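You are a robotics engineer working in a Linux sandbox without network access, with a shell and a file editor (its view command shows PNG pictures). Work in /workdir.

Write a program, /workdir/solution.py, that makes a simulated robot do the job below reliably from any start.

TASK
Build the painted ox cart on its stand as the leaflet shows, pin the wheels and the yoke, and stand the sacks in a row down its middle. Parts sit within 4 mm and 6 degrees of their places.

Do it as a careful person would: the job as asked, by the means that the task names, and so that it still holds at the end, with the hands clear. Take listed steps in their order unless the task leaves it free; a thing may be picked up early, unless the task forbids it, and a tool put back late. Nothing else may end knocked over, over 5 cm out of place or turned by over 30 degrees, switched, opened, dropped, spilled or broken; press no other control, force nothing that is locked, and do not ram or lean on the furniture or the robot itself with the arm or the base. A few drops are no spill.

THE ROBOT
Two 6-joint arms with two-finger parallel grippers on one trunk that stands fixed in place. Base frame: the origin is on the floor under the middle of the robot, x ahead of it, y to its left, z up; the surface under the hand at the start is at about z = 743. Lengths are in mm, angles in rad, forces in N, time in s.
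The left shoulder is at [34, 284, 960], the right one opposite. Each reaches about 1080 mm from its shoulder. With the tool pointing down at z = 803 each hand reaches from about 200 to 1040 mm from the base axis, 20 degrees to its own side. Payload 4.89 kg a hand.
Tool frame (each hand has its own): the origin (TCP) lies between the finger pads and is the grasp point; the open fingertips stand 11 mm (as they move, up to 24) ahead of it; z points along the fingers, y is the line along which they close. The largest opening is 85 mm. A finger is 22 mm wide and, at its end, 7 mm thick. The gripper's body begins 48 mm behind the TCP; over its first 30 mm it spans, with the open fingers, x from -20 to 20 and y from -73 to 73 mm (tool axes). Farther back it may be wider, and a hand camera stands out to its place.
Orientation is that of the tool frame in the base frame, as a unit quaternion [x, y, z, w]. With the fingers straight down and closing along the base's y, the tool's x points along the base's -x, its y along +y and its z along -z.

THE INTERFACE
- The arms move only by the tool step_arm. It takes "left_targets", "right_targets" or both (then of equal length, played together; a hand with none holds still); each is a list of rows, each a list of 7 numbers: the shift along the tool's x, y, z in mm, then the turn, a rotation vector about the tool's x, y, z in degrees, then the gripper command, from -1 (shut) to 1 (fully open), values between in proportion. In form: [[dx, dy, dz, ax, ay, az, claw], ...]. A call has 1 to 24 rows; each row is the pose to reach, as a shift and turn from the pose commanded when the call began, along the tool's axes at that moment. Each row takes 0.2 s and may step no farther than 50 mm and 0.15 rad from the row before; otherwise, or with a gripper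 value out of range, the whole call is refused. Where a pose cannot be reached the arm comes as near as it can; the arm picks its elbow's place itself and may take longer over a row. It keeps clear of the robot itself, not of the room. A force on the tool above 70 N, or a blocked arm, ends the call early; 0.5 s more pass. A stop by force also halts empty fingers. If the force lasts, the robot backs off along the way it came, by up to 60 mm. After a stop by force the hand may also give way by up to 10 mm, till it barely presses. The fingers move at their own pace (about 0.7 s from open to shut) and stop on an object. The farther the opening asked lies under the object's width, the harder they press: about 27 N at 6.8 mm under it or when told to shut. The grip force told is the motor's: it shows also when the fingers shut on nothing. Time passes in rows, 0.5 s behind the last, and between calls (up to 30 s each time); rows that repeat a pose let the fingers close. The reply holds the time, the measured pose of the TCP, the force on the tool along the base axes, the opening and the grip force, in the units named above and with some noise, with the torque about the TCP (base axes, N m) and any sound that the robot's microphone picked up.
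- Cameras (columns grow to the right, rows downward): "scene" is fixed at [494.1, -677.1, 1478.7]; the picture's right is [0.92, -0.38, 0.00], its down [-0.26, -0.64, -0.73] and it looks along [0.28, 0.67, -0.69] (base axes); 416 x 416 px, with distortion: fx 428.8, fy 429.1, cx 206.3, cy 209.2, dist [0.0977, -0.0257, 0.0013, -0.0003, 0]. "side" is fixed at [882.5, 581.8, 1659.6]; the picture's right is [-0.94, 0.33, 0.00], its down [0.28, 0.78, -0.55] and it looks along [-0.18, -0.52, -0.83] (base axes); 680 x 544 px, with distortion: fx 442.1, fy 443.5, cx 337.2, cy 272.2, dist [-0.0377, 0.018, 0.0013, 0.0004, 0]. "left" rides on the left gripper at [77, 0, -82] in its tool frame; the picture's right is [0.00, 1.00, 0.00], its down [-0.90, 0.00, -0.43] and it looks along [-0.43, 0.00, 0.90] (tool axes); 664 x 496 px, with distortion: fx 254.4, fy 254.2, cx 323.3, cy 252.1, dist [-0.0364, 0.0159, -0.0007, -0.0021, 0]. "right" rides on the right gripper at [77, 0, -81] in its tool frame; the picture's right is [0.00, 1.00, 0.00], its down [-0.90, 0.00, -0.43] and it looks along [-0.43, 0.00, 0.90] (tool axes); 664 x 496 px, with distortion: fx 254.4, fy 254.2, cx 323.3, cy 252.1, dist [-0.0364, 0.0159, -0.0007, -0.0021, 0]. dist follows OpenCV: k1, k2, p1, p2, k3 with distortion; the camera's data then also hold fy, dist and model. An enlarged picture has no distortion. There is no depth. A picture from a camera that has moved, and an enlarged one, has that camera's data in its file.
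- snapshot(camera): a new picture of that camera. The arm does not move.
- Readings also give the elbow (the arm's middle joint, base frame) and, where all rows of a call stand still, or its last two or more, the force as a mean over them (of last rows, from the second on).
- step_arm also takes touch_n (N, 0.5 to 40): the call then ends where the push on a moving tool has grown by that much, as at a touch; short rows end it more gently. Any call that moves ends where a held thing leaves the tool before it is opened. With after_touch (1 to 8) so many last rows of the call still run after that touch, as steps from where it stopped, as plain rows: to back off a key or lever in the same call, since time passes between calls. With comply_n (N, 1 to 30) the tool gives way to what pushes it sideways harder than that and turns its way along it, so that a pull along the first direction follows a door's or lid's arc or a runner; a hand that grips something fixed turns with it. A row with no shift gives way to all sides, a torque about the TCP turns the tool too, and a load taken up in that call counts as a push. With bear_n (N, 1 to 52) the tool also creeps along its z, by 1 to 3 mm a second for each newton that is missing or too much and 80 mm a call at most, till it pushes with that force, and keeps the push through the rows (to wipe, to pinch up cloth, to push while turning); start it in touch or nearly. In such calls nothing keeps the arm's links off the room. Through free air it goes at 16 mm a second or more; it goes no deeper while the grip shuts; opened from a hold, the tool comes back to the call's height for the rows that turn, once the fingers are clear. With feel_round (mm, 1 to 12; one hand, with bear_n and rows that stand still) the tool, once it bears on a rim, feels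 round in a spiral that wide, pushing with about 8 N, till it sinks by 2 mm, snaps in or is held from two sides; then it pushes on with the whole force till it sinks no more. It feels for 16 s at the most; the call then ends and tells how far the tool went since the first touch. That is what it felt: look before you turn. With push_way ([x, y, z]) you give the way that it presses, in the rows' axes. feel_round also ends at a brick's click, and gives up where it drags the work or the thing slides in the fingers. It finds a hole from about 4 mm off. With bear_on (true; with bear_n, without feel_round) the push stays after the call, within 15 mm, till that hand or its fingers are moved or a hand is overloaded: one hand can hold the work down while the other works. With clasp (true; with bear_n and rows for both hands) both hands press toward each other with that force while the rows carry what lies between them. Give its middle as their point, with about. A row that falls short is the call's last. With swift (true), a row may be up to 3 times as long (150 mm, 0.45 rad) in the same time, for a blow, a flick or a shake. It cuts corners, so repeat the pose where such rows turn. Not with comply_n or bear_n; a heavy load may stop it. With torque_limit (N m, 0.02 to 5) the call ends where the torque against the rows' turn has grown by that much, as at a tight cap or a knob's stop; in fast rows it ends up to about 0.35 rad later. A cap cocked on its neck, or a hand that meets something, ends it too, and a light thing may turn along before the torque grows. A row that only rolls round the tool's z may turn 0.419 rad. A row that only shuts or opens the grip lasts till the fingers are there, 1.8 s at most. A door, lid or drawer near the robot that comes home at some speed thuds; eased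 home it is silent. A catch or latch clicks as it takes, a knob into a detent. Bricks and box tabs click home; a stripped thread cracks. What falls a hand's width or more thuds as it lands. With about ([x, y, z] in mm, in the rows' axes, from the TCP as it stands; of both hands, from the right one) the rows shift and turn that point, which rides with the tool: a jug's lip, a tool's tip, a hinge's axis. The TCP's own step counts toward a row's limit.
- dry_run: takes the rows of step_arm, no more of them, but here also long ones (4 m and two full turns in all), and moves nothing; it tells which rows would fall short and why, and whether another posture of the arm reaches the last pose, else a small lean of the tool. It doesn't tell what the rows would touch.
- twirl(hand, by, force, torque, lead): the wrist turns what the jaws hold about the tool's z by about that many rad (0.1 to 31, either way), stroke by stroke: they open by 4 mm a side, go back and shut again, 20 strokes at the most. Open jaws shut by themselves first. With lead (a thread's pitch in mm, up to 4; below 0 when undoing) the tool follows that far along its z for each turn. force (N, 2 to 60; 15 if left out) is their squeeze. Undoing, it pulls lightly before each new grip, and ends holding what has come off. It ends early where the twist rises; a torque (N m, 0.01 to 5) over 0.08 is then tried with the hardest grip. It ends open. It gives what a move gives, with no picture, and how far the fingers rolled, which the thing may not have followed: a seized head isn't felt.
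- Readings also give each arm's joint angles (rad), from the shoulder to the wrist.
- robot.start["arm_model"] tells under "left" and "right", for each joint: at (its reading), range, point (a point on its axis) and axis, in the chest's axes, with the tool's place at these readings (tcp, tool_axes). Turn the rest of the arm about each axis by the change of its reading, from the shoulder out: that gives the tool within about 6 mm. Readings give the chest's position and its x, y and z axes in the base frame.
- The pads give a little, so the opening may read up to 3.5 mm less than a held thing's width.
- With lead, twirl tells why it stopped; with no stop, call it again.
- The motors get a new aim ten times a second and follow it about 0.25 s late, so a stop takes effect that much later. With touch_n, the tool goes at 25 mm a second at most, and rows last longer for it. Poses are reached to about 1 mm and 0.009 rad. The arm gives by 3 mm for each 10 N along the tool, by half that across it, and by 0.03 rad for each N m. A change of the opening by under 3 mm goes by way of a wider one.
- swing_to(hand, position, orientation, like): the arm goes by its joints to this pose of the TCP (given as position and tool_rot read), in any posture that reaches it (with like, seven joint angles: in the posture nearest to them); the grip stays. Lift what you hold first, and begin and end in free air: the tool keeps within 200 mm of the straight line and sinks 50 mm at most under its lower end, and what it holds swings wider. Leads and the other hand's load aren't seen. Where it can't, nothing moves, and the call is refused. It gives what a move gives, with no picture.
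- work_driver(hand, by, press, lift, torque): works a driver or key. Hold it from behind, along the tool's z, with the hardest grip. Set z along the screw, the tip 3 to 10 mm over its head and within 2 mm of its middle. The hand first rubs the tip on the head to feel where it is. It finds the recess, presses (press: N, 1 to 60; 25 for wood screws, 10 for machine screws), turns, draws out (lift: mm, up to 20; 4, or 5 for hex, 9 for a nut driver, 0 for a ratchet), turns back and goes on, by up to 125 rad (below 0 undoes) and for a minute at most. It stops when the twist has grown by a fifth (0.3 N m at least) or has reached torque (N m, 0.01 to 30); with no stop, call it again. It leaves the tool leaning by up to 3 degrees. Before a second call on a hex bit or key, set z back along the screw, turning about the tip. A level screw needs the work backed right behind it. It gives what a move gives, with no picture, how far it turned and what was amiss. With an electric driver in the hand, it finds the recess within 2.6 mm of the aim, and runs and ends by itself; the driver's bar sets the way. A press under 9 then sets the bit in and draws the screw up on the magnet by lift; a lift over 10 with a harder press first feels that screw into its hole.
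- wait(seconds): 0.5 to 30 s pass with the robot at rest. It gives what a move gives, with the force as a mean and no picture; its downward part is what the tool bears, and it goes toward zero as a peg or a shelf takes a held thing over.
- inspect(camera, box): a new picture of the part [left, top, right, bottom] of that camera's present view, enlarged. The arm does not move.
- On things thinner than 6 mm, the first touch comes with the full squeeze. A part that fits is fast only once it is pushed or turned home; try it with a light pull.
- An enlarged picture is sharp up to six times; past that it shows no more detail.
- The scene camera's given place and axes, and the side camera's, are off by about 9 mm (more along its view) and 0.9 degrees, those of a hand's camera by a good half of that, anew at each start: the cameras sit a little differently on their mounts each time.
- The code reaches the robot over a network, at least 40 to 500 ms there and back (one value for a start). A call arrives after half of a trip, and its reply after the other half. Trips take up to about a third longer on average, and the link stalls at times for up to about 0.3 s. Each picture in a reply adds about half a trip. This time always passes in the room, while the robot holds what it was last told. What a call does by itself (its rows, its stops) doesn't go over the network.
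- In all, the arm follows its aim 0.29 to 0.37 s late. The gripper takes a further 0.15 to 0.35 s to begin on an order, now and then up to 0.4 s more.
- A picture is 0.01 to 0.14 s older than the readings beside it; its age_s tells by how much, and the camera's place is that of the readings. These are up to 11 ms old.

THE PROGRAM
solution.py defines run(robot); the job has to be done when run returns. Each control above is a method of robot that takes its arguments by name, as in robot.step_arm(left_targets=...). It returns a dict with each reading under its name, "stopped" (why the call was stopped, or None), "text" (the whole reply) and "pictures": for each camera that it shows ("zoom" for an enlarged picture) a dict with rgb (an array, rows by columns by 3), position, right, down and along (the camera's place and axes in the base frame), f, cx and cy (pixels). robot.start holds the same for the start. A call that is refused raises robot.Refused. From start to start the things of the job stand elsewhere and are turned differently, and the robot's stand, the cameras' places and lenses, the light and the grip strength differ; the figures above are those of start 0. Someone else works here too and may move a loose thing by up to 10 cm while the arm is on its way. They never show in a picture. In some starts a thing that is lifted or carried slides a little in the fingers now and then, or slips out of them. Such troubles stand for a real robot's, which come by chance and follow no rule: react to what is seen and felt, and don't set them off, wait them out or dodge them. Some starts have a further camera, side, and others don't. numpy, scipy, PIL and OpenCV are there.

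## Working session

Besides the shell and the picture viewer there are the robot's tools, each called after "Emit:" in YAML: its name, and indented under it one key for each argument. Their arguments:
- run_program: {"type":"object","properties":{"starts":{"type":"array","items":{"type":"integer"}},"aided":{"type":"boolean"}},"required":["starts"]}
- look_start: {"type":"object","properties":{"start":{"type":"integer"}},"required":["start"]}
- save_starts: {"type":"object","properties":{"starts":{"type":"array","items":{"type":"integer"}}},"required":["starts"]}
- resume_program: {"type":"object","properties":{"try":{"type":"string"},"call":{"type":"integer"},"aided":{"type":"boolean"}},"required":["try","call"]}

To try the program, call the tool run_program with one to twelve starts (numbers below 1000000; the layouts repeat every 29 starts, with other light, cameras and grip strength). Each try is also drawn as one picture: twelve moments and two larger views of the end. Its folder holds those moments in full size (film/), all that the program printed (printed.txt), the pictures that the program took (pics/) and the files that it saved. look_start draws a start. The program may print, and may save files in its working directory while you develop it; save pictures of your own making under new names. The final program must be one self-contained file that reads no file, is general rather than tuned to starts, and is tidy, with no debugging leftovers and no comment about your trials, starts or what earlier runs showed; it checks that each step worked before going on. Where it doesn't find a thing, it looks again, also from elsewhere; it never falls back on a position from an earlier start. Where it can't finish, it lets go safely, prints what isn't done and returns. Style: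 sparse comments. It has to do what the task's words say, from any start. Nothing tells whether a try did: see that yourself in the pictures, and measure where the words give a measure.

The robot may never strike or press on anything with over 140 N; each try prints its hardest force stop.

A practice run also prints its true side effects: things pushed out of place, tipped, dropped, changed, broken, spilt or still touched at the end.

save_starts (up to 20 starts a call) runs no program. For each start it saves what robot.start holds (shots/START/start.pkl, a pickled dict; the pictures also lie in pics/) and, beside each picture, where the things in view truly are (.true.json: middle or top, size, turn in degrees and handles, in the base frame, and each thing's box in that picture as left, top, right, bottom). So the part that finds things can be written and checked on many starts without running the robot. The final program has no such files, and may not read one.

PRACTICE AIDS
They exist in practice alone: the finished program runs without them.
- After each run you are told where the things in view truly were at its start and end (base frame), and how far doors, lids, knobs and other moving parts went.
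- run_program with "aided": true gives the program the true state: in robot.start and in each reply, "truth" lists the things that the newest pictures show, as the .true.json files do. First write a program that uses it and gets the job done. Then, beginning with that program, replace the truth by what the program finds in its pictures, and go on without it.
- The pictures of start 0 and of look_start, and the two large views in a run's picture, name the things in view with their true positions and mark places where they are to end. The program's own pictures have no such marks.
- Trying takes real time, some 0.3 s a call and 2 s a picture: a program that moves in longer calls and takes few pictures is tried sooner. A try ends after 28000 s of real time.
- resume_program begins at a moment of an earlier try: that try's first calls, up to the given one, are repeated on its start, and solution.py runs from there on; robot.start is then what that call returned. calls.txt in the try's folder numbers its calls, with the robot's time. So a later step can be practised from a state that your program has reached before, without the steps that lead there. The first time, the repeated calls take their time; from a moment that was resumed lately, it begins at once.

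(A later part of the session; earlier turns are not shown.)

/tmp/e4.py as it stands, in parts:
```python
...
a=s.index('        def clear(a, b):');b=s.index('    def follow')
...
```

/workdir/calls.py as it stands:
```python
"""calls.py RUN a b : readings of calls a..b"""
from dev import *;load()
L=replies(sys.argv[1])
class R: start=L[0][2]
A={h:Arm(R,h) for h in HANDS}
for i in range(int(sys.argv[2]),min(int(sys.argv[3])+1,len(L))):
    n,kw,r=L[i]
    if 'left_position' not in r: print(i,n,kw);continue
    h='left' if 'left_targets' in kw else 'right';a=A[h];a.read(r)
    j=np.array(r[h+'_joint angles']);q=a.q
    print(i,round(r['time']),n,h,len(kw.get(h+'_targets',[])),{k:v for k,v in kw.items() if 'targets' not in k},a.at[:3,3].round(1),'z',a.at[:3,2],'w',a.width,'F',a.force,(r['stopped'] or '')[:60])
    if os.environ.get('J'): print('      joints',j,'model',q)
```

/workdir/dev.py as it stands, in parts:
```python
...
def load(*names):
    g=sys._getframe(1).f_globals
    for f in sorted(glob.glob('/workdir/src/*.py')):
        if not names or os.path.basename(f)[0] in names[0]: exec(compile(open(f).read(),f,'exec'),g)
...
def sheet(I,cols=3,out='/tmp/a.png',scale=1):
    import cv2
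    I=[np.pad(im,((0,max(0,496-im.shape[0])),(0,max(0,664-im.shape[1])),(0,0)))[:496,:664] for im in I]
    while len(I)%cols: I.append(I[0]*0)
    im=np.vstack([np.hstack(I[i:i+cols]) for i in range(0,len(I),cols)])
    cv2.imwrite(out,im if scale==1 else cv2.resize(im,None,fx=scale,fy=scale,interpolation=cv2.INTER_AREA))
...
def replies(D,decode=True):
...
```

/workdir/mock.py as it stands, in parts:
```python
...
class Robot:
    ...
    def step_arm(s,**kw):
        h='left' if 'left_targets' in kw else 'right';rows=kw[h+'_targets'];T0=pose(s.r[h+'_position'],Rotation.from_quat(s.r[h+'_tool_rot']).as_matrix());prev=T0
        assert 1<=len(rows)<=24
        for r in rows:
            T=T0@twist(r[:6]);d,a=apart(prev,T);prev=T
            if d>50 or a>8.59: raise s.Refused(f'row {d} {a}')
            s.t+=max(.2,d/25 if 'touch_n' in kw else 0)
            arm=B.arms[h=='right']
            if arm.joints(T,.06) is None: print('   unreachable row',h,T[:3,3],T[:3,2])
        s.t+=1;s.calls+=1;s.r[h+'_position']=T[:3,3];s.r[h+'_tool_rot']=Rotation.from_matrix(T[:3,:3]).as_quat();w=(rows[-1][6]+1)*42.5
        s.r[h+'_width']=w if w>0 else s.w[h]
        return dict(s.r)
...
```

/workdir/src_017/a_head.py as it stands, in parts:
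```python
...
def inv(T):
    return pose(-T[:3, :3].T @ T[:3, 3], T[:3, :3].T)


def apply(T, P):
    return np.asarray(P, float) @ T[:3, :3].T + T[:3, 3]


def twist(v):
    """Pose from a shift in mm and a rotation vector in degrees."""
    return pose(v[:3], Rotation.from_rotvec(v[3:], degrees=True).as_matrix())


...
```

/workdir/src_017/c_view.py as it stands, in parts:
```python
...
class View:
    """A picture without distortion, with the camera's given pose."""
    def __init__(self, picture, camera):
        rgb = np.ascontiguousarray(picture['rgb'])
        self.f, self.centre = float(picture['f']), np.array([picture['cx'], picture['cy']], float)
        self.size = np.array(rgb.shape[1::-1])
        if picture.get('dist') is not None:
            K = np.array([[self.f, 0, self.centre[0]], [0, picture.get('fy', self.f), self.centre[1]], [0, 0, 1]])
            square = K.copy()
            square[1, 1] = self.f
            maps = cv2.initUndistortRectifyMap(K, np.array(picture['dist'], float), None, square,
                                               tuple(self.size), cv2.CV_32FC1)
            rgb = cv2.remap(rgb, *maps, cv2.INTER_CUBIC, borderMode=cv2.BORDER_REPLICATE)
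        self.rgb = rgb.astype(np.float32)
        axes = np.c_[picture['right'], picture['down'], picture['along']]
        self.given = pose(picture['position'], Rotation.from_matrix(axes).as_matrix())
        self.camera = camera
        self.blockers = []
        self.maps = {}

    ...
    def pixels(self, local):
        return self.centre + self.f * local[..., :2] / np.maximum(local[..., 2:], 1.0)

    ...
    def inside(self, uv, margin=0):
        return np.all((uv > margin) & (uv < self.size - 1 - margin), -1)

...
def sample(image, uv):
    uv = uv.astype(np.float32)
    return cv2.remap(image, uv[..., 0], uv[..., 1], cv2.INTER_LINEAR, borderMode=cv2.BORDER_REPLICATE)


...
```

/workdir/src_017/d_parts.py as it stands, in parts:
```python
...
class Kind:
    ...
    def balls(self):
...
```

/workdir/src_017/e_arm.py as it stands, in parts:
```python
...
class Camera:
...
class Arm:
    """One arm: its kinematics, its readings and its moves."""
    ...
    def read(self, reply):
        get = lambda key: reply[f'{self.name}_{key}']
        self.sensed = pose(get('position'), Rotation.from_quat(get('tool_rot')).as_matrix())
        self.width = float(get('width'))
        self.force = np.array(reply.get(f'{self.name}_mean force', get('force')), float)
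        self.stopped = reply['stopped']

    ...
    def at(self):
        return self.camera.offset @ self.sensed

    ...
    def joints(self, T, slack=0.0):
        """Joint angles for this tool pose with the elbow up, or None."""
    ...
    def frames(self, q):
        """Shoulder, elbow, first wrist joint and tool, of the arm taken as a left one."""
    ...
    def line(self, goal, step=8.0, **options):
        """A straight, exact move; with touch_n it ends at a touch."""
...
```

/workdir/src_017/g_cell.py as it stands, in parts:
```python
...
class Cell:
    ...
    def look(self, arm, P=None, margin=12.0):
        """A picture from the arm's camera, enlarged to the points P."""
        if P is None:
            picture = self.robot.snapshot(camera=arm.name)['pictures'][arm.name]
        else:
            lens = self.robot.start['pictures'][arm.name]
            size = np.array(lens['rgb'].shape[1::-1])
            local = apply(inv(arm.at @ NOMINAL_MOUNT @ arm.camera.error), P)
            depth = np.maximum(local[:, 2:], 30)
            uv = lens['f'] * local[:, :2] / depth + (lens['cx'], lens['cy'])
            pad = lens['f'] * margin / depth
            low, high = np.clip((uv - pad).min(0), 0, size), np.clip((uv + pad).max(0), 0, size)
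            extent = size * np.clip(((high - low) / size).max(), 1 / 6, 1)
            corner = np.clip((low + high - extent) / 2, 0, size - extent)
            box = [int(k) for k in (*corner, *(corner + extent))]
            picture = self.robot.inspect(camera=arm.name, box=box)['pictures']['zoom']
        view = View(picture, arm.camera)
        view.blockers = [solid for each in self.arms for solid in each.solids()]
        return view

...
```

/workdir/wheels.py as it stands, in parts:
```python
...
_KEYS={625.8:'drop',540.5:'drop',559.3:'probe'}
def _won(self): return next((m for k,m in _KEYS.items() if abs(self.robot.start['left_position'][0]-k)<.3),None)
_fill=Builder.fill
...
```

```bash
cd /workdir; grep -n "STOP" runs/017_start41/notes.txt runs/017_start50/notes.txt | cut -c1-150; awk '$1>=330' runs/017_start41/notes.txt | grep -v "seed\|gauge\|fits\|locate\|insert\|push" | cut -c1-190 | head -90
```

```text
runs/017_start41/notes.txt:190:493 1132s STOP stopped in row 4 (left hand): the arm was blocked (forearm on something outside); the commanded pose is 
runs/017_start41/notes.txt:223:561 1338s STOP stopped in row 9 (left hand): the arm was blocked (forearm on something outside); the commanded pose is 
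runs/017_start41/notes.txt:247:613 1485s STOP stopped in row 19 (left hand): the arm was blocked (forearm on something outside); the commanded pose is
runs/017_start41/notes.txt:273:665 1638s STOP stopped in row 9 (left hand): the arm was blocked (forearm on something outside); the commanded pose is 
runs/017_start41/notes.txt:283:701 1744s STOP stopped in row 8 (left hand): the arm was blocked (forearm on something outside); the commanded pose is 
runs/017_start41/notes.txt:297:741 1873s STOP stopped in row 8 (left hand): the arm was blocked (forearm on something outside); the commanded pose is 
runs/017_start41/notes.txt:308:775 1970s STOP stopped in row 7 (left hand): the arm was blocked (forearm on something outside); the commanded pose is 
runs/017_start50/notes.txt:120:325 775s STOP stopped in row 8 (left hand): the arm was blocked (forearm on something outside); the commanded pose is n
341 713s confirm [0.72 0.74] [-1.01 0.48 -0.26 0.1 -4.13 0]
341 713s == yoke right 2.53 True [585 197 757] -> [817 -103 850] z [-0.06 -0.25 -0.97] 6 3
345 727s sight yoke 0.92 [-0.48 -0.32 0.02 0 -0.04 0.06]
348 733s grip 17.9 [-0.12 0.02 0.07 0.11 -0.26 0.21] [0.07 -0.08 0.01]
355 752s in hand 25 0.67 [0.72 -0.62 -0.39 0.09 0.23 -0.1]
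358 756s in hand 25 0.7 [0.84 -0.74 -0.69 0.16 0.7 -0.19]
366 765s in hand 25 0.73 [0.88 -1.12 -0.49 0.14 0.86 0.04]
372 775s confirm [0.71 0.8] [-0.24 -0.37 0.04 -0.13 -0.3 0.07]
372 775s == pin left 11.52 True [895 275 749] -> [817 -104 861] z [0.04 0.34 -0.94] 6 12
374 782s sight pin 0.89 [0.01 -0.09 -0.06 -0.01 0 -0]
377 789s grip 12.5 [0.65 -0.31 -0.27 0.04 0.26 -0.04] [0.16 -0.2 0]
379 792s mishap
380 793s onward left 2 15.18 [674 549 749] None
391 827s close pin 2 []
393 833s close pin 3 []
427 923s   truth [648 11 829] -2 2 off [400 2.38 -21.29] tilt 62
433 948s close pin 2 []
435 952s close pin 3 []
435 952s looked for pin None
441 972s   truth [628 -180 829] 17 6 off [203 13.59 22.85] tilt 117
447 991s close pin 2 []
450 999s close pin 3 []
478 1076s   truth [648 11 829] -2 2 off [402 6.64 -22.67] tilt 64
483 1094s   truth [648 11 829] -2 2 off [391 2.51 -19.48] tilt 142
483 1094s close pin 2 [[[1047 12.54 799] [0.61 -0.07 -0.79] [19.97 78]]]
486 1103s   truth [648 11 829] -2 2 off [397 2.79 -25.83] tilt 62
486 1103s close pin 3 [[[1057 11.95 809] [0.87 -0.14 0.47] [7.87 8.45]]]
493 1132s STOP stopped in row 4 (left hand): the arm was blocked (forearm on something outside); the commanded pose is now the measured one
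496 1138s mishap
521 1207s   truth [648 11 829] -2 2 off [394 -0.4 -24.3] tilt 136
521 1207s close pin 2 [[[1045 18.76 795] [0.3 0.63 -0.72] [19.14 100]]]
523 1211s   truth [648 11 829] -2 2 off [407 -0.02 -30] tilt 106
523 1211s close pin 3 [[[1067 8.15 795] [0.94 -0.22 -0.27] [17.8 44]]]
523 1211s looked for pin [[1067 8.15 795] [0.94 -0.22 -0.27] [10.51 -3.81 -13.85]]
529 1239s drag [-203 54 0] [-202 54 -42] [0.3 -0.2 2.1]
536 1256s close pin 2 []
541 1272s close pin 3 []
547 1288s   truth [648 11 829] -2 2 off [400 2.33 -22.16] tilt 58
551 1299s close pin 2 []
554 1308s   truth [648 11 829] -2 2 off [399 2.76 -22.68] tilt 58
554 1308s close pin 3 [[[1058 12.31 813] [0.84 -0.11 0.53] [1.44 0.75]]]
554 1308s looked for pin [[1058 12.31 813] [0.84 -0.11 0.53] [194 -50 17.72]]
561 1338s STOP stopped in row 9 (left hand): the arm was blocked (forearm on something outside); the commanded pose is now the measured one
564 1344s mishap
590 1417s   truth [648 11 829] -2 2 off [399 7.23 -22.41] tilt 56
590 1417s close pin 2 [[[1058 19.17 814] [0.83 0.07 0.55] [6.9 10.71]]]
593 1425s   truth [648 11 829] -2 2 off [391 1.97 -21.31] tilt 151
593 1425s close pin 3 [[[1043 17.78 796] [0.3 0.37 -0.88] [23.03 104]]]
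593 1425s looked for pin [[1043 17.78 796] [0.3 0.37 -0.88] [-14.66 5.47 -16.9]]
593 1425s == pin left 12.21 False [1043 17.78 796] -> [817 -104 861] z [0.85 -0.05 -0.53] 5 [0 0 0]
597 1440s sight pin 0.28 [0.87 -0.27 0.38 -0.09 -0.22 0.06]
600 1446s grip 0 [-0.62 0.23 0.44 0.15 -0.06 0.33] [0 -0.1 0.04]
602 1451s mishap
607 1464s   truth [648 11 829] -2 2 off [394 -0.94 -23.61] tilt 139
607 1464s close pin 2 [[[1045 17.78 796] [0.29 0.59 -0.75] [2.17 15.01]]]
609 1466s   truth [648 11 829] -2 2 off [394 0.28 -23.17] tilt 134
609 1466s close pin 3 [[[1046 19.67 797] [0.31 0.65 -0.7] [2.56 19.17]]]
609 1466s looked for pin [[1046 19.67 797] [0.31 0.65 -0.7] [2.31 1.02 0.42]]
613 1485s STOP stopped in row 19 (left hand): the arm was blocked (forearm on something outside); the commanded pose is now the measured one
616 1490s mishap
640 1560s   truth [648 11 829] -2 2 off [390 3.14 -26.42] tilt 158
640 1560s close pin 2 [[[1038 18.96 791] [0.02 0.37 -0.93] [9.92 26.49]]]
643 1568s   truth [648 11 829] -2 2 off [393 1.15 -23.22] tilt 143
643 1568s close pin 3 [[[1044 19.25 795] [0.26 0.55 -0.8] [2 8.61]]]
643 1568s looked for pin [[1044 19.25 795] [0.26 0.55 -0.8] [-1.42 -0.43 -1.34]]
643 1568s == pin left 14.31 False [1044 19.25 795] -> [817 -104 861] z [0.9 -0.06 -0.44] 5 [0 0 0]
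647 1581s sight pin 0.35 [0.21 1.05 -0.01 0.56 -0.25 -0.39]
650 1588s grip 0 [-0.31 -0.84 0.12 0.06 -0.16 -0.02] [-0.61 -0.32 0.83]
652 1592s mishap
656 1602s   truth [648 11 829] -2 2 off [393 4.79 -28.01] tilt 146
656 1602s close pin 2 [[[1042 22.9 790] [0.09 0.55 -0.83] [7.52 9.18]]]
660 1616s   truth [648 11 829] -2 2 off [403 3.96 -17.62] tilt 54
660 1616s close pin 3 [[[1061 13.31 819] [0.8 -0.13 0.59] [28.81 110]]]
660 1616s looked for pin [[1061 13.31 819] [0.8 -0.13 0.59] [15.64 -5.64 23.53]]
665 1638s STOP stopped in row 9 (left hand): the arm was blocked (forearm on something outside); the commanded pose is now the measured one
668 1644s mishap
696 1722s   truth [648 11 829] -2 2 off [405 2.18 -18.87] tilt 64
696 1722s close pin 2 [[[1064 11.35 816] [0.88 -0.14 0.45] [4.9 9.72]]]
696 1722s looked for pin [[1064 11.35 816] [0.88 -0.14 0.45] [3.21 -1.96 -3.14]]
701 1744s STOP stopped in row 8 (left hand): the arm was blocked (forearm on something outside); the commanded pose is now the measured one
704 1750s mishap
733 1839s   truth [648 11 829] -2 2 off [393 3.57 -25.4] tilt 139
733 1839s close pin 2 [[[1042 23.08 794] [0.06 0.65 -0.75] [33 112]]]
736 1852s   truth [648 11 829] -2 2 off [400 4.46 -21.81] tilt 55
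736 1852s close pin 3 [[[1058 15 815] [0.81 -0.04 0.58] [7.18 10.49]]]
736 1852s looked for pin [[1058 15 815] [0.81 -0.04 0.58] [-6.07 3.65 -1.21]]
741 1873s STOP stopped in row 8 (left hand): the arm was blocked (forearm on something outside); the commanded pose is now the measured one
744 1879s mishap
770 1948s   truth [648 11 829] -2 2 off [401 2.59 -24.97] tilt 59
770 1948s close pin 2 [[[1060 12.38 811] [0.86 -0.09 0.51] [5.35 5.74]]]
```

View /workdir/runs/017_start41/film.png

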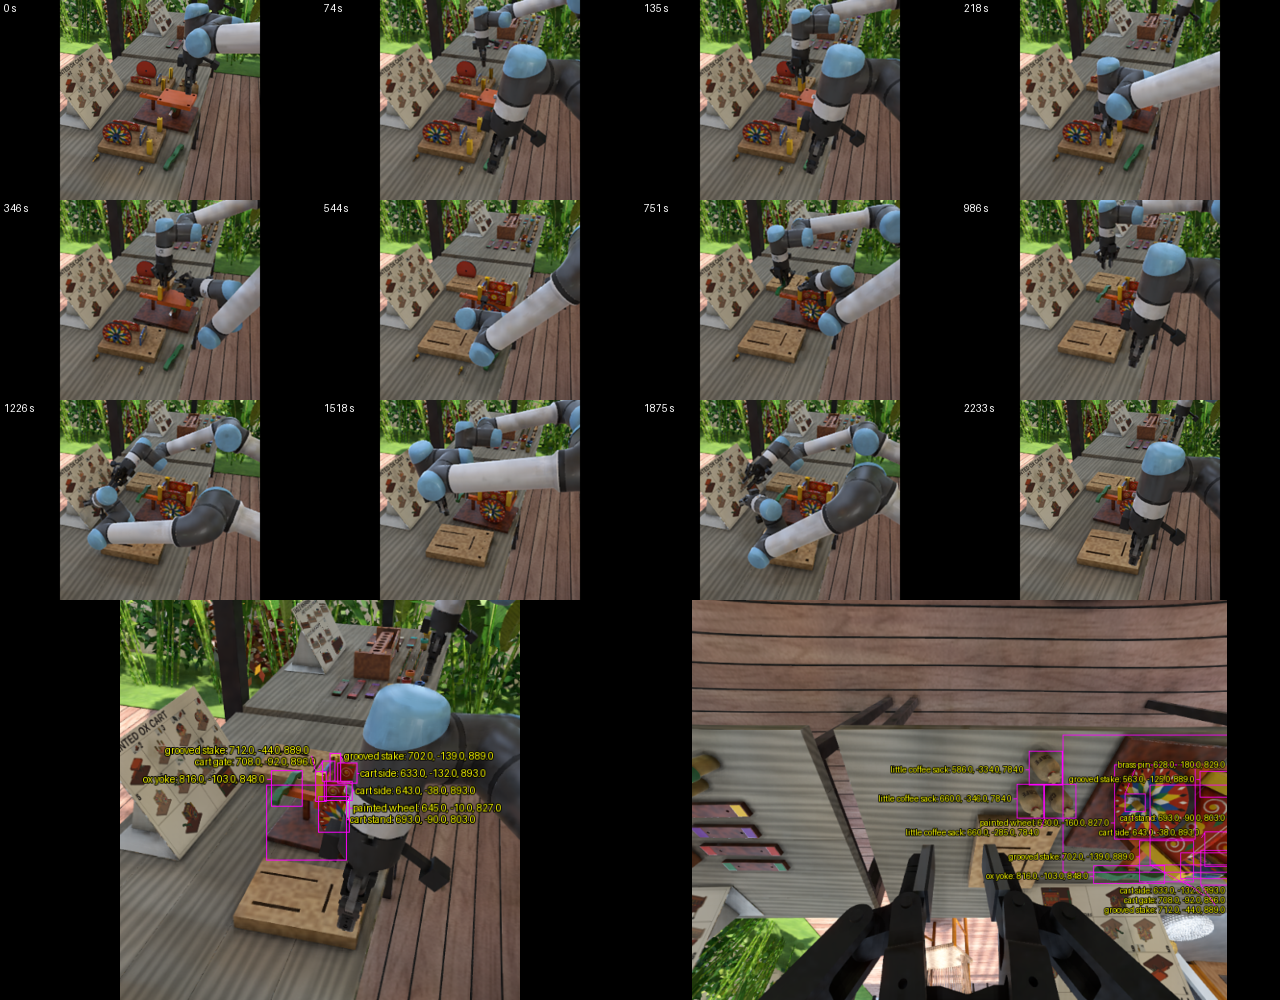

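```bash
cd /workdir; cat dev.py | head -70; ./py calls.py runs/017_start41 379 390 | cut -c1-220
```

```text
import pickle,glob,json,sys,os,time
import numpy as np
np.set_printoptions(precision=2,suppress=True,linewidth=200)
def load(*names):
    g=sys._getframe(1).f_globals
    for f in sorted(glob.glob('/workdir/src/*.py')):
        if not names or os.path.basename(f)[0] in names[0]: exec(compile(open(f).read(),f,'exec'),g)
class Cam:
    def __init__(s): s.error=np.eye(4); s.offset=np.eye(4); s.white=np.float32([1.04,1.02,.94])
def loadviews(D,g,cams=None):
    from PIL import Image
    cams=cams or {h:Cam() for h in('left','right')};V={}
    for d in pickle.load(open(D+'/log.pkl','rb')):
        d['rgb']=np.array(Image.open(D+'/'+d['name']+'.png')); V[d['name']]=g['View'](d,cams[d['cam']]); V[d['name']].read=d['read']
    return V,cams
def draw(g,view,things,name=None,solids=()):
    import cv2
    im=np.clip(view.rgb[...,::-1],0,255).astype(np.uint8).copy()
    for mesh,T in things:
        P,uv,n,c=g['outline'](view,mesh,T,[t for t in things if t[0] is not mesh or t[1] is not T]+list(solids),4.0)
        for p in uv: im[int(round(p[1])),int(round(p[0]))]=(255,255,0); cv2.circle(im,(int(p[0]*16),int(p[1]*16)),10,(255,255,0),-1,cv2.LINE_AA,4)
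    if name: cv2.putText(im,name,(4,16),0,.55,(0,255,0),2)
    return np.pad(im,((0,max(0,496-im.shape[0])),(0,max(0,664-im.shape[1])),(0,0)))[:496,:664]
def sheet(I,cols=3,out='/tmp/a.png',scale=1):
    import cv2
    I=[np.pad(im,((0,max(0,496-im.shape[0])),(0,max(0,664-im.shape[1])),(0,0)))[:496,:664] for im in I]
    while len(I)%cols: I.append(I[0]*0)
    im=np.vstack([np.hstack(I[i:i+cols]) for i in range(0,len(I),cols)])
    cv2.imwrite(out,im if scale==1 else cv2.resize(im,None,fx=scale,fy=scale,interpolation=cv2.INTER_AREA))
def shapefit(g,views,build,p0,free,reaches,cams=(),intr=False,say=True):
    """build(p)->list of (mesh,T); free: names"""
    p=dict(p0); from scipy.optimize import least_squares
    for reach in reaches:
        th=build(p);obs=[]
        for v in views:
            for k,(m,T) in enumerate(th):
                P,uv,n,c=g['outline'](v,m,T,th[:k]+th[k+1:],5.0)
                if not len(P): continue
                a,b=m.edges[:,0],m.edges[:,1];d=b-a
                t=np.clip(((P[:,None]-a)*d).sum(2)/np.maximum((d*d).sum(1),1e-9),0,1)
                i=np.linalg.norm(a+t[...,None]*d-P[:,None],axis=2).argmin(1);t=t[np.arange(len(P)),i]
                sc=v.f/np.median(np.linalg.norm(g['apply'](T,P)-v.pose[:3,3],axis=1));r=float(np.clip(reach*sc,1.3,60))
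                o,w=g['find_edges'](v,uv,n,c,r);obs.append((v,k,i,t[:,None],n,(uv*n).sum(1)+o,np.sqrt(w),r))
        E0=[c.error.copy() for c in cams];n0=len(free)
        def res(x,raw=False):
            q=dict(p);q.update({f:p[f]+x[j] for j,f in enumerate(free)});th=build(q)
            for j,c in enumerate(cams): c.error=E0[j]@g['twist'](x[n0+6*j:n0+6*j+6])
            out=[]
            for v,k,i,t,n,goal,w,r in obs:
                m,T=th[k];P=m.edges[i,0]*(1-t)+m.edges[i,1]*t
                e=(v.project(g['apply'](T,P))*n).sum(1)-goal
                out.append(e[w>.4] if raw else e*w/r)
            return out if raw else np.concatenate(out+[x*.05])
        s=least_squares(res,np.zeros(n0+6*len(cams)),loss='cauchy',f_scale=.3,diff_step=None,max_nfev=12)
        e=res(s.x,True);p.update({f:p[f]+s.x[j] for j,f in enumerate(free)})
    if say:
        print('median |res| px',np.median(np.abs(np.concatenate(e))).round(2),[float(np.median(np.abs(k)).round(2)) for k in e if len(k)][:40])
        print({f:round(float(p[f]),2) for f in free},[g['untwist'](c.error) for c in cams])
    return p
def replies(D,decode=True):
    import cv2
    out=[]
    for name in sorted(glob.glob(D+'/replies*.pkl')):
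        f=open(name,'rb')
        while True:
            try: n,kw,r=pickle.load(f)
            except EOFError: break
            if decode:
                for p in r['pictures'].values(): p['rgb']=cv2.imdecode(p['rgb'],1)
            out.append((n,kw,r))
379 792 step_arm left 4 {'touch_n': 15, 'comply_n': 30} [893.9 272.1 805.1] z [ 0.04  0.34 -0.94] w 12.5 F [-0.3 -0.6  1.3] 
380 793 step_arm left 2 {} [894.  272.1 804.9] z [ 0.04  0.34 -0.94] w 12.5 F [-0.57  0.15 -0.12] 
381 804 step_arm left 24 {} [ 676.8  552.8 1042.8] z [-0.25 -0.25 -0.94] w 12.5 F [ 0.7 -0.5 -0.5] 
382 808 step_arm left 14 {} [676.8 552.4 812.9] z [-0.25 -0.25 -0.94] w 12.5 F [ 0.4  0.6 -0.5] 
383 810 step_arm left 7 {'touch_n': 4, 'comply_n': 30} [675.8 551.8 781.3] z [-0.24 -0.24 -0.94] w 12.5 F [ 0.  -1.1 -0.5] 
384 812 step_arm left 7 {'touch_n': 4, 'comply_n': 30} [676.6 551.3 770.3] z [-0.24 -0.25 -0.94] w 12.5 F [0.  0.8 0.3] stopped in row 7 (left hand): the force on the tool changed 
385 814 step_arm left 2 {} [676.6 551.1 770.4] z [-0.24 -0.24 -0.94] w 23.9 F [ 0.    0.04 -0.29] 
386 817 step_arm left 9 {'comply_n': 30} [692.5 566.9 831.5] z [-0.24 -0.24 -0.94] w 24.1 F [ 0.1  0.4 -0.2] 
387 819 step_arm left 8 {} [725.  547.7 880. ] z [-0.28  0.02 -0.96] w 24.1 F [-0.5  1.3  0.5] 
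388 inspect {'camera': 'left', 'box': [230, 125, 413, 261]}
389 826 step_arm left 24 {} [651.  616.  878.8] z [ 0.12 -0.65 -0.75] w 23.9 F [-0.1  1.1  0.7] 
390 827 step_arm left 3 {} [650.8 616.  871.4] z [ 0.12 -0.65 -0.75] w 23.9 F [-0.1  0.2  0. ] 
```

```bash
cd /workdir && cat > /tmp/pp.py <<'EOF'
"""pp.py RUN calls... : pictures at these calls"""
from dev import *; import cv2
R=replies(sys.argv[1],False);I=[]
for n in map(int,sys.argv[2:]):
    k=n
    while not R[k][2]['pictures']: k+=1
    for name,p in R[k][2]['pictures'].items():
        im=cv2.imdecode(p['rgb'],1)[...,::-1].copy();cv2.putText(im,f'{k} {name}',(4,16),0,.55,(0,255,0),2);I.append(im)
sheet(I,2 if len(I) in(2,4) else 3,scale=1 if len(I)<5 else .75)
EOF
cp /tmp/pp.py pp.py; ./py pp.py runs/017_start41 388 391 393 394 398 402
```

```text
(no output)
```

View /tmp/a.png

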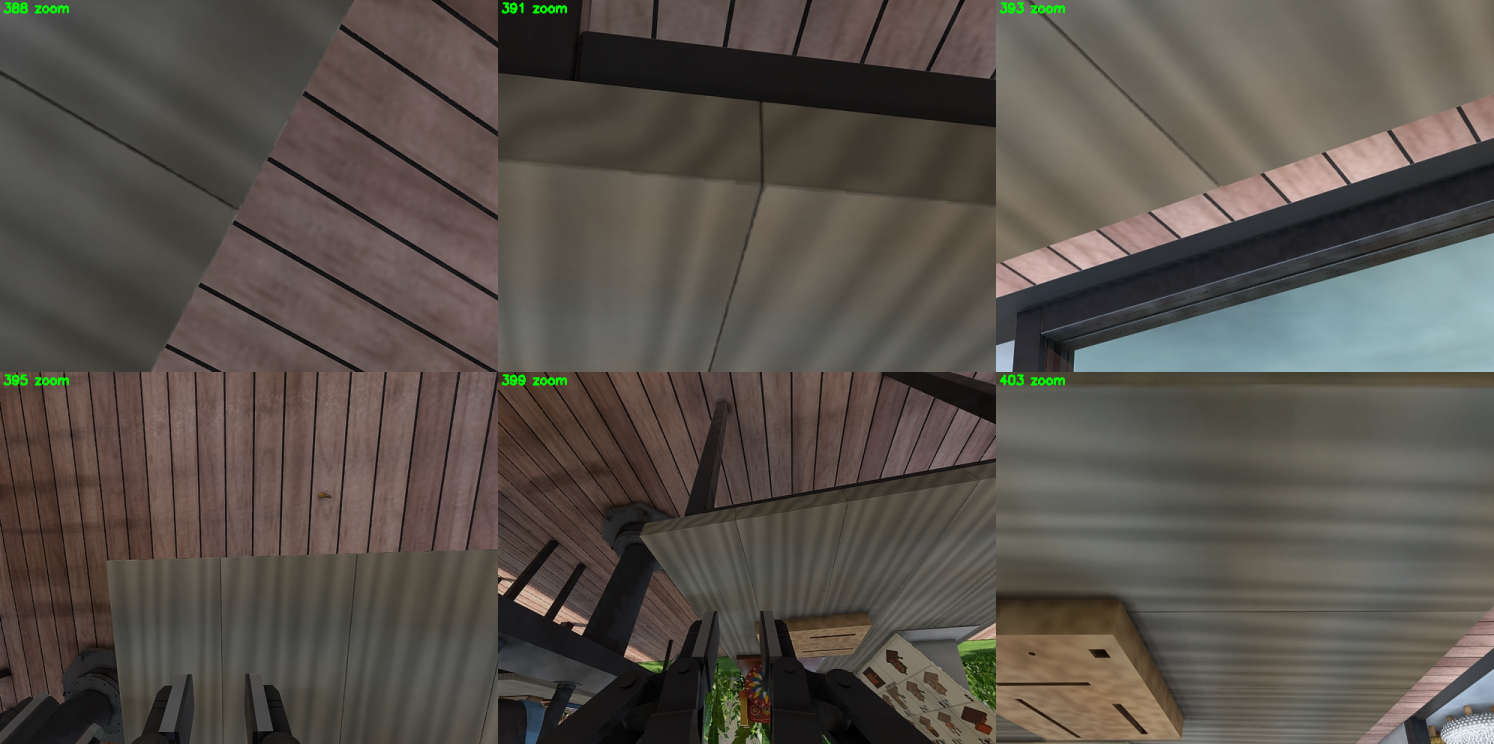

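```bash
cd /workdir && cat > /tmp/tb.py <<'EOF'
from dev import *; import cv2; load()
def first(D,n=8):
    f=open(D+'/replies00.pkl','rb');out=[]
    while len(out)<n:
        name,kw,r=pickle.load(f)
        if name=='snapshot':
            for k,p in r['pictures'].items(): p['rgb']=cv2.imdecode(p['rgb'],1);out.append(View(p,Camera()))
    return out
I=[]
for D in sys.argv[1:]:
    V=first('runs/'+D);xs=np.arange(1500,380,-3.);ys=np.arange(1000,-1000,-3.)
    P=np.stack([*np.meshgrid(xs,ys,indexing='ij'),np.full((len(xs),len(ys)),743.)],-1)
    best=np.zeros(P.shape[:2]);im=np.zeros(P.shape,np.float32)
    for v in V:
        L=apply(inv(v.pose),P);uv=v.pixels(L);ok=v.inside(uv,2)&(L[...,2]>20)&~((uv[...,1]>290)&(abs(uv[...,0]-323)<(uv[...,1]-230)))
        w=ok/np.linalg.norm(L,axis=-1)**2;m=w>best;im[m]=sample(v.rgb,uv)[m];best=np.maximum(best,w)
    im=im[...,::-1].astype(np.uint8).copy()
    for y in range(-900,901,100): cv2.line(im,(int((1000-y)/3),im.shape[0]-12),(int((1000-y)/3),im.shape[0]),(0,255,255),1);cv2.putText(im,str(y//100),(int((1000-y)/3)-8,im.shape[0]-14),0,.35,(0,255,255))
    for x in range(400,1500,100): cv2.putText(im,str(x//100)+'-',(0,int((1500-x)/3)+4),0,.35,(0,255,255))
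    cv2.putText(im,D,(40,16),0,.55,(0,255,0),2);I.append(im)
cv2.imwrite('/tmp/a.png',np.vstack([np.hstack(I[i:i+2]) for i in range(0,len(I),2)]))
EOF
./py /tmp/tb.py 017_start41 017_start22 017_start26 017_start25 017_start28 017_start49
```

```text
(no output)
```

View /tmp/a.png

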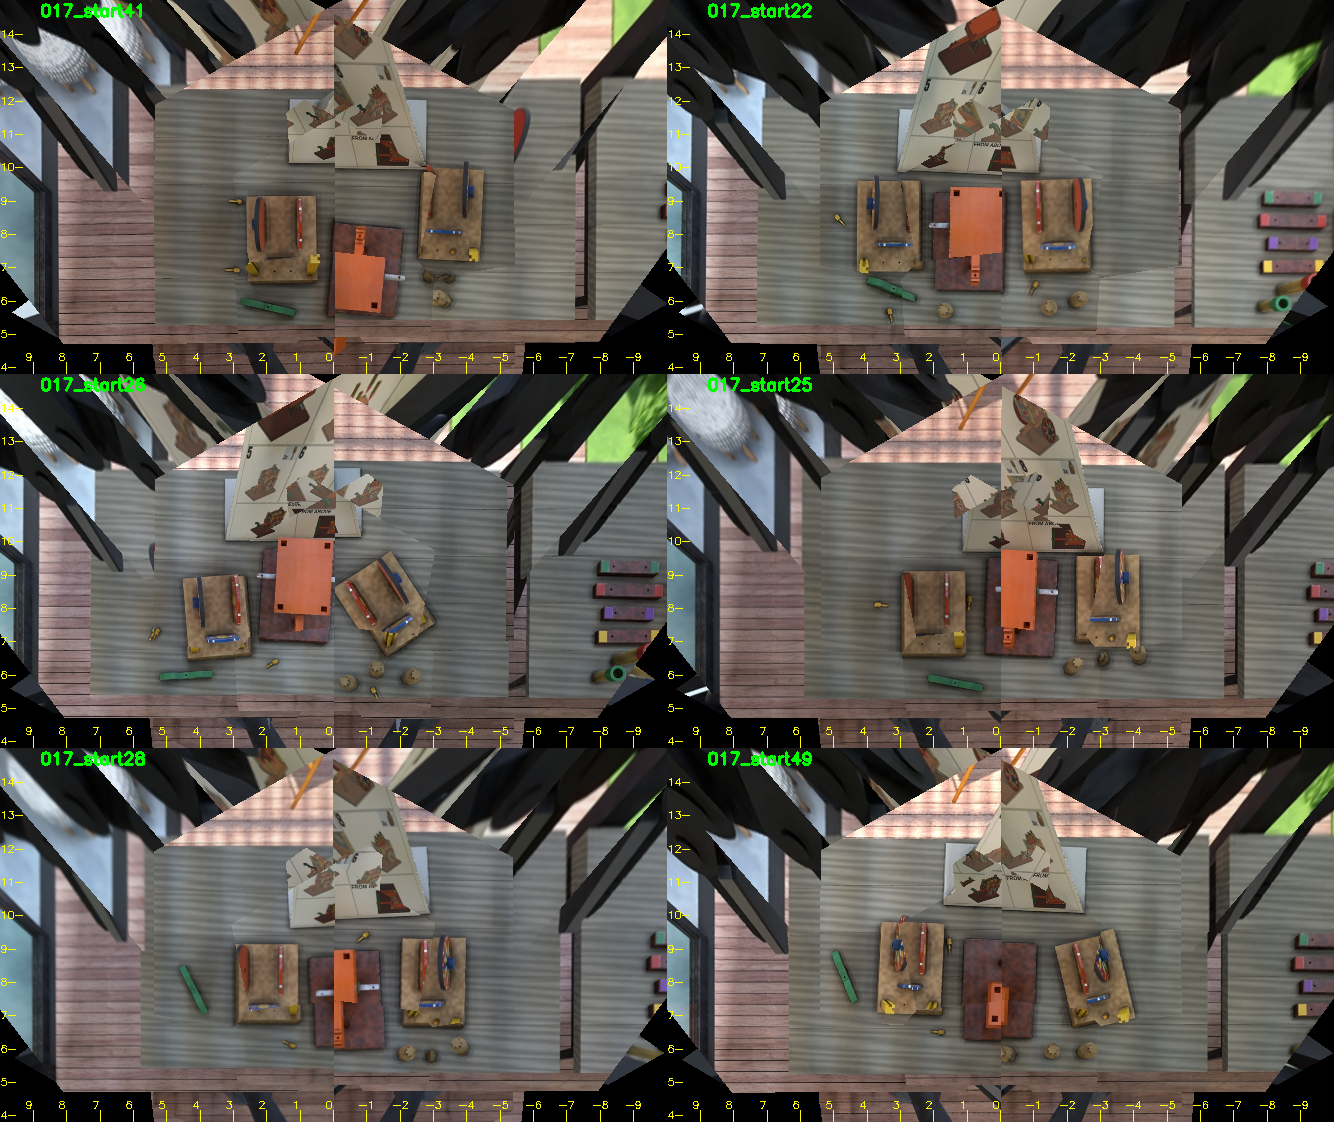

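```bash
cd /workdir && cat > /tmp/fb.py <<'EOF'
from dev import *; load()
for D in ('runs/017_start41','runs/017_start50'):
    R=replies(D,False);print(D,{k:np.round(p['position']) for k,p in R[0][2]['pictures'].items()})
    class Rb: start=R[0][2]
    a=Arm(Rb,'left')
    for n,(name,kw,r) in enumerate(R):
        if r.get('stopped') and 'blocked' in r['stopped']:
            a.read(R[n-1][2] if 'left_position' in R[n-1][2] else R[n-2][2]);A=a.at;a.read(r);q=a.q;F=a.frames(q)
            k=int(r['stopped'].split('row ')[1].split()[0]);rows=kw['left_targets'];T=A@twist(rows[k-1][:6]);qn=a.joints(T,1);Fn=a.frames(qn)
            print(n,'tcp',a.at[:3,3].round(),'z',a.at[:3,2],'elbow',F[1][:3,3].round(),np.round(r['left_elbow']),'wrist',F[2][:3,3].round(),'aim elbow',Fn[1][:3,3].round(),'wrist',Fn[2][:3,3].round(),'q',q,np.round(r['left_joint angles'],2))
            if n in(493,325): print(r['text'][:700])
EOF
./py /tmp/fb.py
```

```text
runs/017_start41 {'scene': array([ 428.,  994., 1556.]), 'right': array([ 451., -336., 1205.]), 'left': array([ 475.,   97., 1122.]), 'side': array([ 171., -996., 1556.])}
493 tcp [939.  55. 852.] z [ 0.67 -0.67 -0.32] elbow [ 459.  382. 1100.] [ 458.  373. 1100.] wrist [749. 354. 837.] aim elbow [ 457.  382. 1105.] wrist [742. 355. 837.] q [ 0.1   1.24  1.07  3.47  0.93 -0.27] [ 0.1   1.24  0.    1.07  3.46  0.93 -0.28]
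time: 1131.9
left_position: [939.2, 55.4, 851.5]
left_tool_rot: [0.316, 0.748, -0.216, 0.542]
left_force: [-0.2, -0.5, -0.4]
left_wrist_torque: [0.0, 0.03, 0.02]
left_width: 0.0
left_grasp_force: 20.3
left_joint angles: [0.096, 1.236, 0.0, 1.07, 3.463, 0.929, -0.276]
left_elbow: [458.4, 372.6, 1099.8]
right_position: [521.6, -502.1, 1059.9]
right_tool_rot: [-0.004, 0.996, 0.0, 0.091]
right_force: [0.2, 0.0, -0.2]
right_wrist_torque: [-0.01, -0.01, -0.04]
right_width: 30.6
right_grasp_force: 0.1
right_joint angles: [-0.515, -0.176, 0.0, 1.995, 1.977, 1.48, -0.517]
right_elbow: [0.2, -375.7, 1377.6]
left joints allow a turn about the tool's z of: [2.793, -3.316]
the left forearm leant on somet
561 tcp [924.  62. 851.] z [ 0.68 -0.66 -0.32] elbow [ 455.  384. 1113.] [ 458.  376. 1112.] wrist [732. 359. 837.] aim elbow [ 451.  385. 1122.] wrist [720. 361. 838.] q [ 0.09  1.2   1.15  3.51  0.93 -0.28] [ 0.09  1.2   0.    1.15  3.51  0.93 -0.27]
613 tcp [965.  57. 848.] z [ 0.67 -0.66 -0.33] elbow [ 466.  383. 1079.] [ 466.  375. 1079.] wrist [774. 354. 837.] aim elbow [ 459.  384. 1101.] wrist [766. 356. 859.] q [ 0.09  1.29  0.95  3.38  0.93 -0.27] [ 0.09  1.29  0.    0.95  3.38  0.93 -0.27]
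665 tcp [925.  63. 847.] z [ 0.67 -0.66 -0.34] elbow [ 455.  385. 1113.] [ 456.  378. 1114.] wrist [733. 361. 838.] aim elbow [ 451.  386. 1123.] wrist [724. 363. 843.] q [ 0.09  1.2   1.15  3.49  0.92 -0.28] [ 0.09  1.2   0.    1.15  3.48  0.92 -0.28]
701 tcp [935.  58. 849.] z [ 0.67 -0.67 -0.33] elbow [ 458.  383. 1104.] [ 456.  377. 1103.] wrist [744. 356. 837.] aim elbow [ 454.  384. 1115.] wrist [731. 359. 839.] q [ 0.09  1.22  1.1   3.47  0.93 -0.27] [ 0.09  1.23  0.    1.09  3.47  0.93 -0.27]
741 tcp [929.  62. 850.] z [ 0.67 -0.66 -0.32] elbow [ 456.  385. 1110.] [ 456.  381. 1110.] wrist [737. 360. 837.] aim elbow [ 452.  386. 1119.] wrist [724. 363. 838.] q [ 0.09  1.21  1.13  3.49  0.93 -0.27] [ 0.09  1.21  0.    1.13  3.49  0.92 -0.27]
775 tcp [934.  59. 851.] z [ 0.67 -0.67 -0.32] elbow [ 458.  384. 1105.] [ 457.  375. 1104.] wrist [743. 357. 838.] aim elbow [ 454.  385. 1114.] wrist [732. 360. 838.] q [ 0.09  1.22  1.1   3.48  0.92 -0.28] [ 0.09  1.23  0.    1.1   3.48  0.92 -0.28]
runs/017_start50 {'scene': array([1020.,  509., 1609.]), 'right': array([ 562., -341., 1154.]), 'left': array([ 495.,  167., 1102.]), 'side': array([  85.,  846., 2179.])}
325 tcp [957. 165. 847.] z [ 0.67 -0.66 -0.33] elbow [ 458.  442. 1109.] [ 457.  435. 1109.] wrist [741. 457. 838.] aim elbow [ 454.  446. 1117.] wrist [728. 464. 838.] q [-0.05  1.21  1.12  3.43  0.8  -0.36] [-0.05  1.22  0.    1.12  3.43  0.8  -0.36]
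time: 775.2
left_position: [956.9, 165.4, 847.4]
left_tool_rot: [0.315, 0.752, -0.215, 0.538]
left_force: [-0.6, 0.1, -0.1]
left_wrist_torque: [0.0, 0.0, 0.04]
left_width: 0.0
left_grasp_force: 19.7
left_joint angles: [-0.054, 1.215, 0.0, 1.117, 3.426, 0.798, -0.363]
left_elbow: [457.0, 435.2, 1108.9]
right_position: [831.3, 16.7, 957.0]
right_tool_rot: [0.388, 0.89, 0.241, -0.014]
right_force: [-0.2, -0.7, -0.6]
right_wrist_torque: [-0.03, 0.03, 0.02]
right_width: 40.3
right_grasp_force: 0.0
right_joint angles: [0.257, 0.845, 0.0, 0.986, 2.126, 1.176, 1.138]
right_elbow: [367.2, -332.0, 1242.7]
left joints allow a turn about the tool's z of: [2.618, -3.316]
the left forearm leant on somethi
```

```bash
cd /workdir && sed -n 108,135p runs/017_start50/notes.txt | grep -v "seed\|fits" | cut -c1-170; ./py calls.py runs/017_start50 320 330 | cut -c1-200; cat >> /tmp/fb.py <<'EOF'
            b=a.balls(q);i=np.argmin(b[:,2]-b[:,3]);print('   lowest',b[i],i,Arm.LINK_BALLS,[len(l) for l in Arm.LINKS]); print('   ',r['text'].split('\n')[-3:] if n in (493,325) else '')
EOF
./py /tmp/fb.py | grep -A1 "lowest" | cut -c1-400
```

```text
284 678s gauge 2 [0.84 0.76] in hand [0.34 0.01 0.02 0.08 0.23 -0.06] holder [0.45 0.15 -0.02]
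287 682s gauge 2 [0.82 0.82] in hand [0.08 0.15 0.23 0.02 0.18 -0.01] holder [0.04 0.01 -0]
292 693s insert 0 off [-0.47 -0.18 -1.04 0.38 0.14 0.3] short 0.61 False then [-0.45 0.5 0.01 0.24 -0.04 0.2] [-0.8 -5.5 -0.5]
296 698s confirm [0.81 0.72] [0.52 0.11 0.56 0.12 0.07 0]
296 698s == pin left 6.44 True [618 313 749] -> [839 95 843] z [-0.14 0.69 -0.71] 6 6
299 709s sight pin 0.73 [0.01 0.07 0.39 0.28 0.02 0]
302 716s grip 12.4 [-0.36 -0.07 0.99 0.35 -0.23 0.09] [0.18 0.13 -0.04]
309 734s in hand 23 0.74 [1.36 0.87 -2.35 -0.33 -0.31 0.26]
309 734s gauge 2 [0.66 0.83] in hand [1.23 0.88 -2.2 -0.38 -0.27 0.39] holder [0.02 -0.67 0.02]
312 738s gauge 2 [0.82 0.83] in hand [1 1.22 -2.04 -0.23 0.22 0.23] holder [0.09 0.23 -0.02]
316 747s insert 0 off [-0.02 0.05 -0.2 -0.41 0.04 0.35] short 4.92 False then [-0.46 0.31 -0.02 -0.41 0.04 0.35] [-0.5 -0.5 -0.4]
320 751s confirm [0.78 0.83] [0.1 0.24 0.08 -0.13 3.04 0]
325 775s STOP stopped in row 8 (left hand): the arm was blocked (forearm on something outside); the commanded pose is now the measured one
328 782s mishap
334 797s locate rack [0.98 0.83] [-0.1 0.19 0.05]
340 814s locate rack [0.92] [-11.37 8.77 0.06]
346 829s locate stand [0.87 0.82 0.68 0.92 0.94 0.65 0.71 0.78 0.83 0.84 0.92 0.88] [-0.36 -0.35 -0.04]
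352 849s close pin 2 []
354 857s close pin 3 []
320 inspect {'camera': 'right', 'box': [266, 157, 377, 239]}
321 760 step_arm left 14 {} [1013.1  153.2  918.6] z [ 0.66 -0.67 -0.34] w 0.0 F [0.1 0.6 1. ] 
322 764 step_arm left 14 {'touch_n': 4, 'comply_n': 30} [1056.5  109.3  895.8] z [ 0.67 -0.66 -0.34] w 0.0 F [ 0.1 -0.2  0.5] 
323 767 step_arm left 10 {'touch_n': 2, 'comply_n': 30} [1056.4  109.4  881.3] z [ 0.67 -0.66 -0.34] w 0.0 F [0.1 0.1 0.4] 
324 773 step_arm left 24 {'bear_n': 4, 'push_way': [0.939627694951089, -0.0002140258971335962, 0.3421984060071266]} [973.6 156.7 843.5] z [ 0.67 -0.66 -0.34] w 0.0 F [0.6 0.1 0.4] 
325 775 step_arm left 24 {'bear_n': 4, 'push_way': [0.939627694951089, -0.0002140258971335962, 0.3421984060071266]} [956.9 165.4 847.4] z [ 0.67 -0.66 -0.33] w 0.0 F [-0.6  0.1 -0.1] stopped in row 8 
326 778 step_arm left 7 {'comply_n': 30} [957.5 165.8 894. ] z [ 0.67 -0.66 -0.33] w 0.0 F [ 0.6  0.4 -0.1] 
327 779 step_arm left 2 {} [957.6 165.8 894.3] z [ 0.67 -0.66 -0.33] w 0.0 F [ 0.04 -0.02 -0.06] 
328 782 step_arm left 9 {'comply_n': 30} [914.  208.9 915.7] z [ 0.67 -0.66 -0.33] w 0.0 F [ 0.2  0.  -0.1] 
329 786 step_arm right 15 {} [ 818.9 -266.9  972.8] z [-0.01  0.06 -1.  ] w 40.3 F [-0.1 -0.7  0.3] 
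330 inspect {'camera': 'right', 'box': [114, 0, 621, 378]}
   lowest [730.41 220.91 823.21  52.  ] 24 29 [8, 10, 11]
    ['hardest press of base, trunk or arm so far: 61 N', 'stops so far: 1', 'stopped in row 4 (left hand): the arm was blocked (forearm on something outside); the commanded pose is now the measured one']
--
   lowest [713.99 226.05 823.73  52.  ] 24 29 [8, 10, 11]
    
--
   lowest [755.26 221.5  823.17  52.  ] 24 29 [8, 10, 11]
    
--
   lowest [714.77 227.81 823.99  52.  ] 24 29 [8, 10, 11]
    
--
   lowest [725.3  223.53 823.55  52.  ] 24 29 [8, 10, 11]
    
--
   lowest [719.15 227.12 823.54  52.  ] 24 29 [8, 10, 11]
    
--
   lowest [725.2  224.5  823.95  52.  ] 24 29 [8, 10, 11]
    
--
   lowest [741.22 322.75 824.83  52.  ] 24 29 [8, 10, 11]
    ['hardest press of base, trunk or arm so far: 52 N', 'stops so far: 1', 'stopped in row 8 (left hand): the arm was blocked (forearm on something outside); the commanded pose is now the measured one']
```

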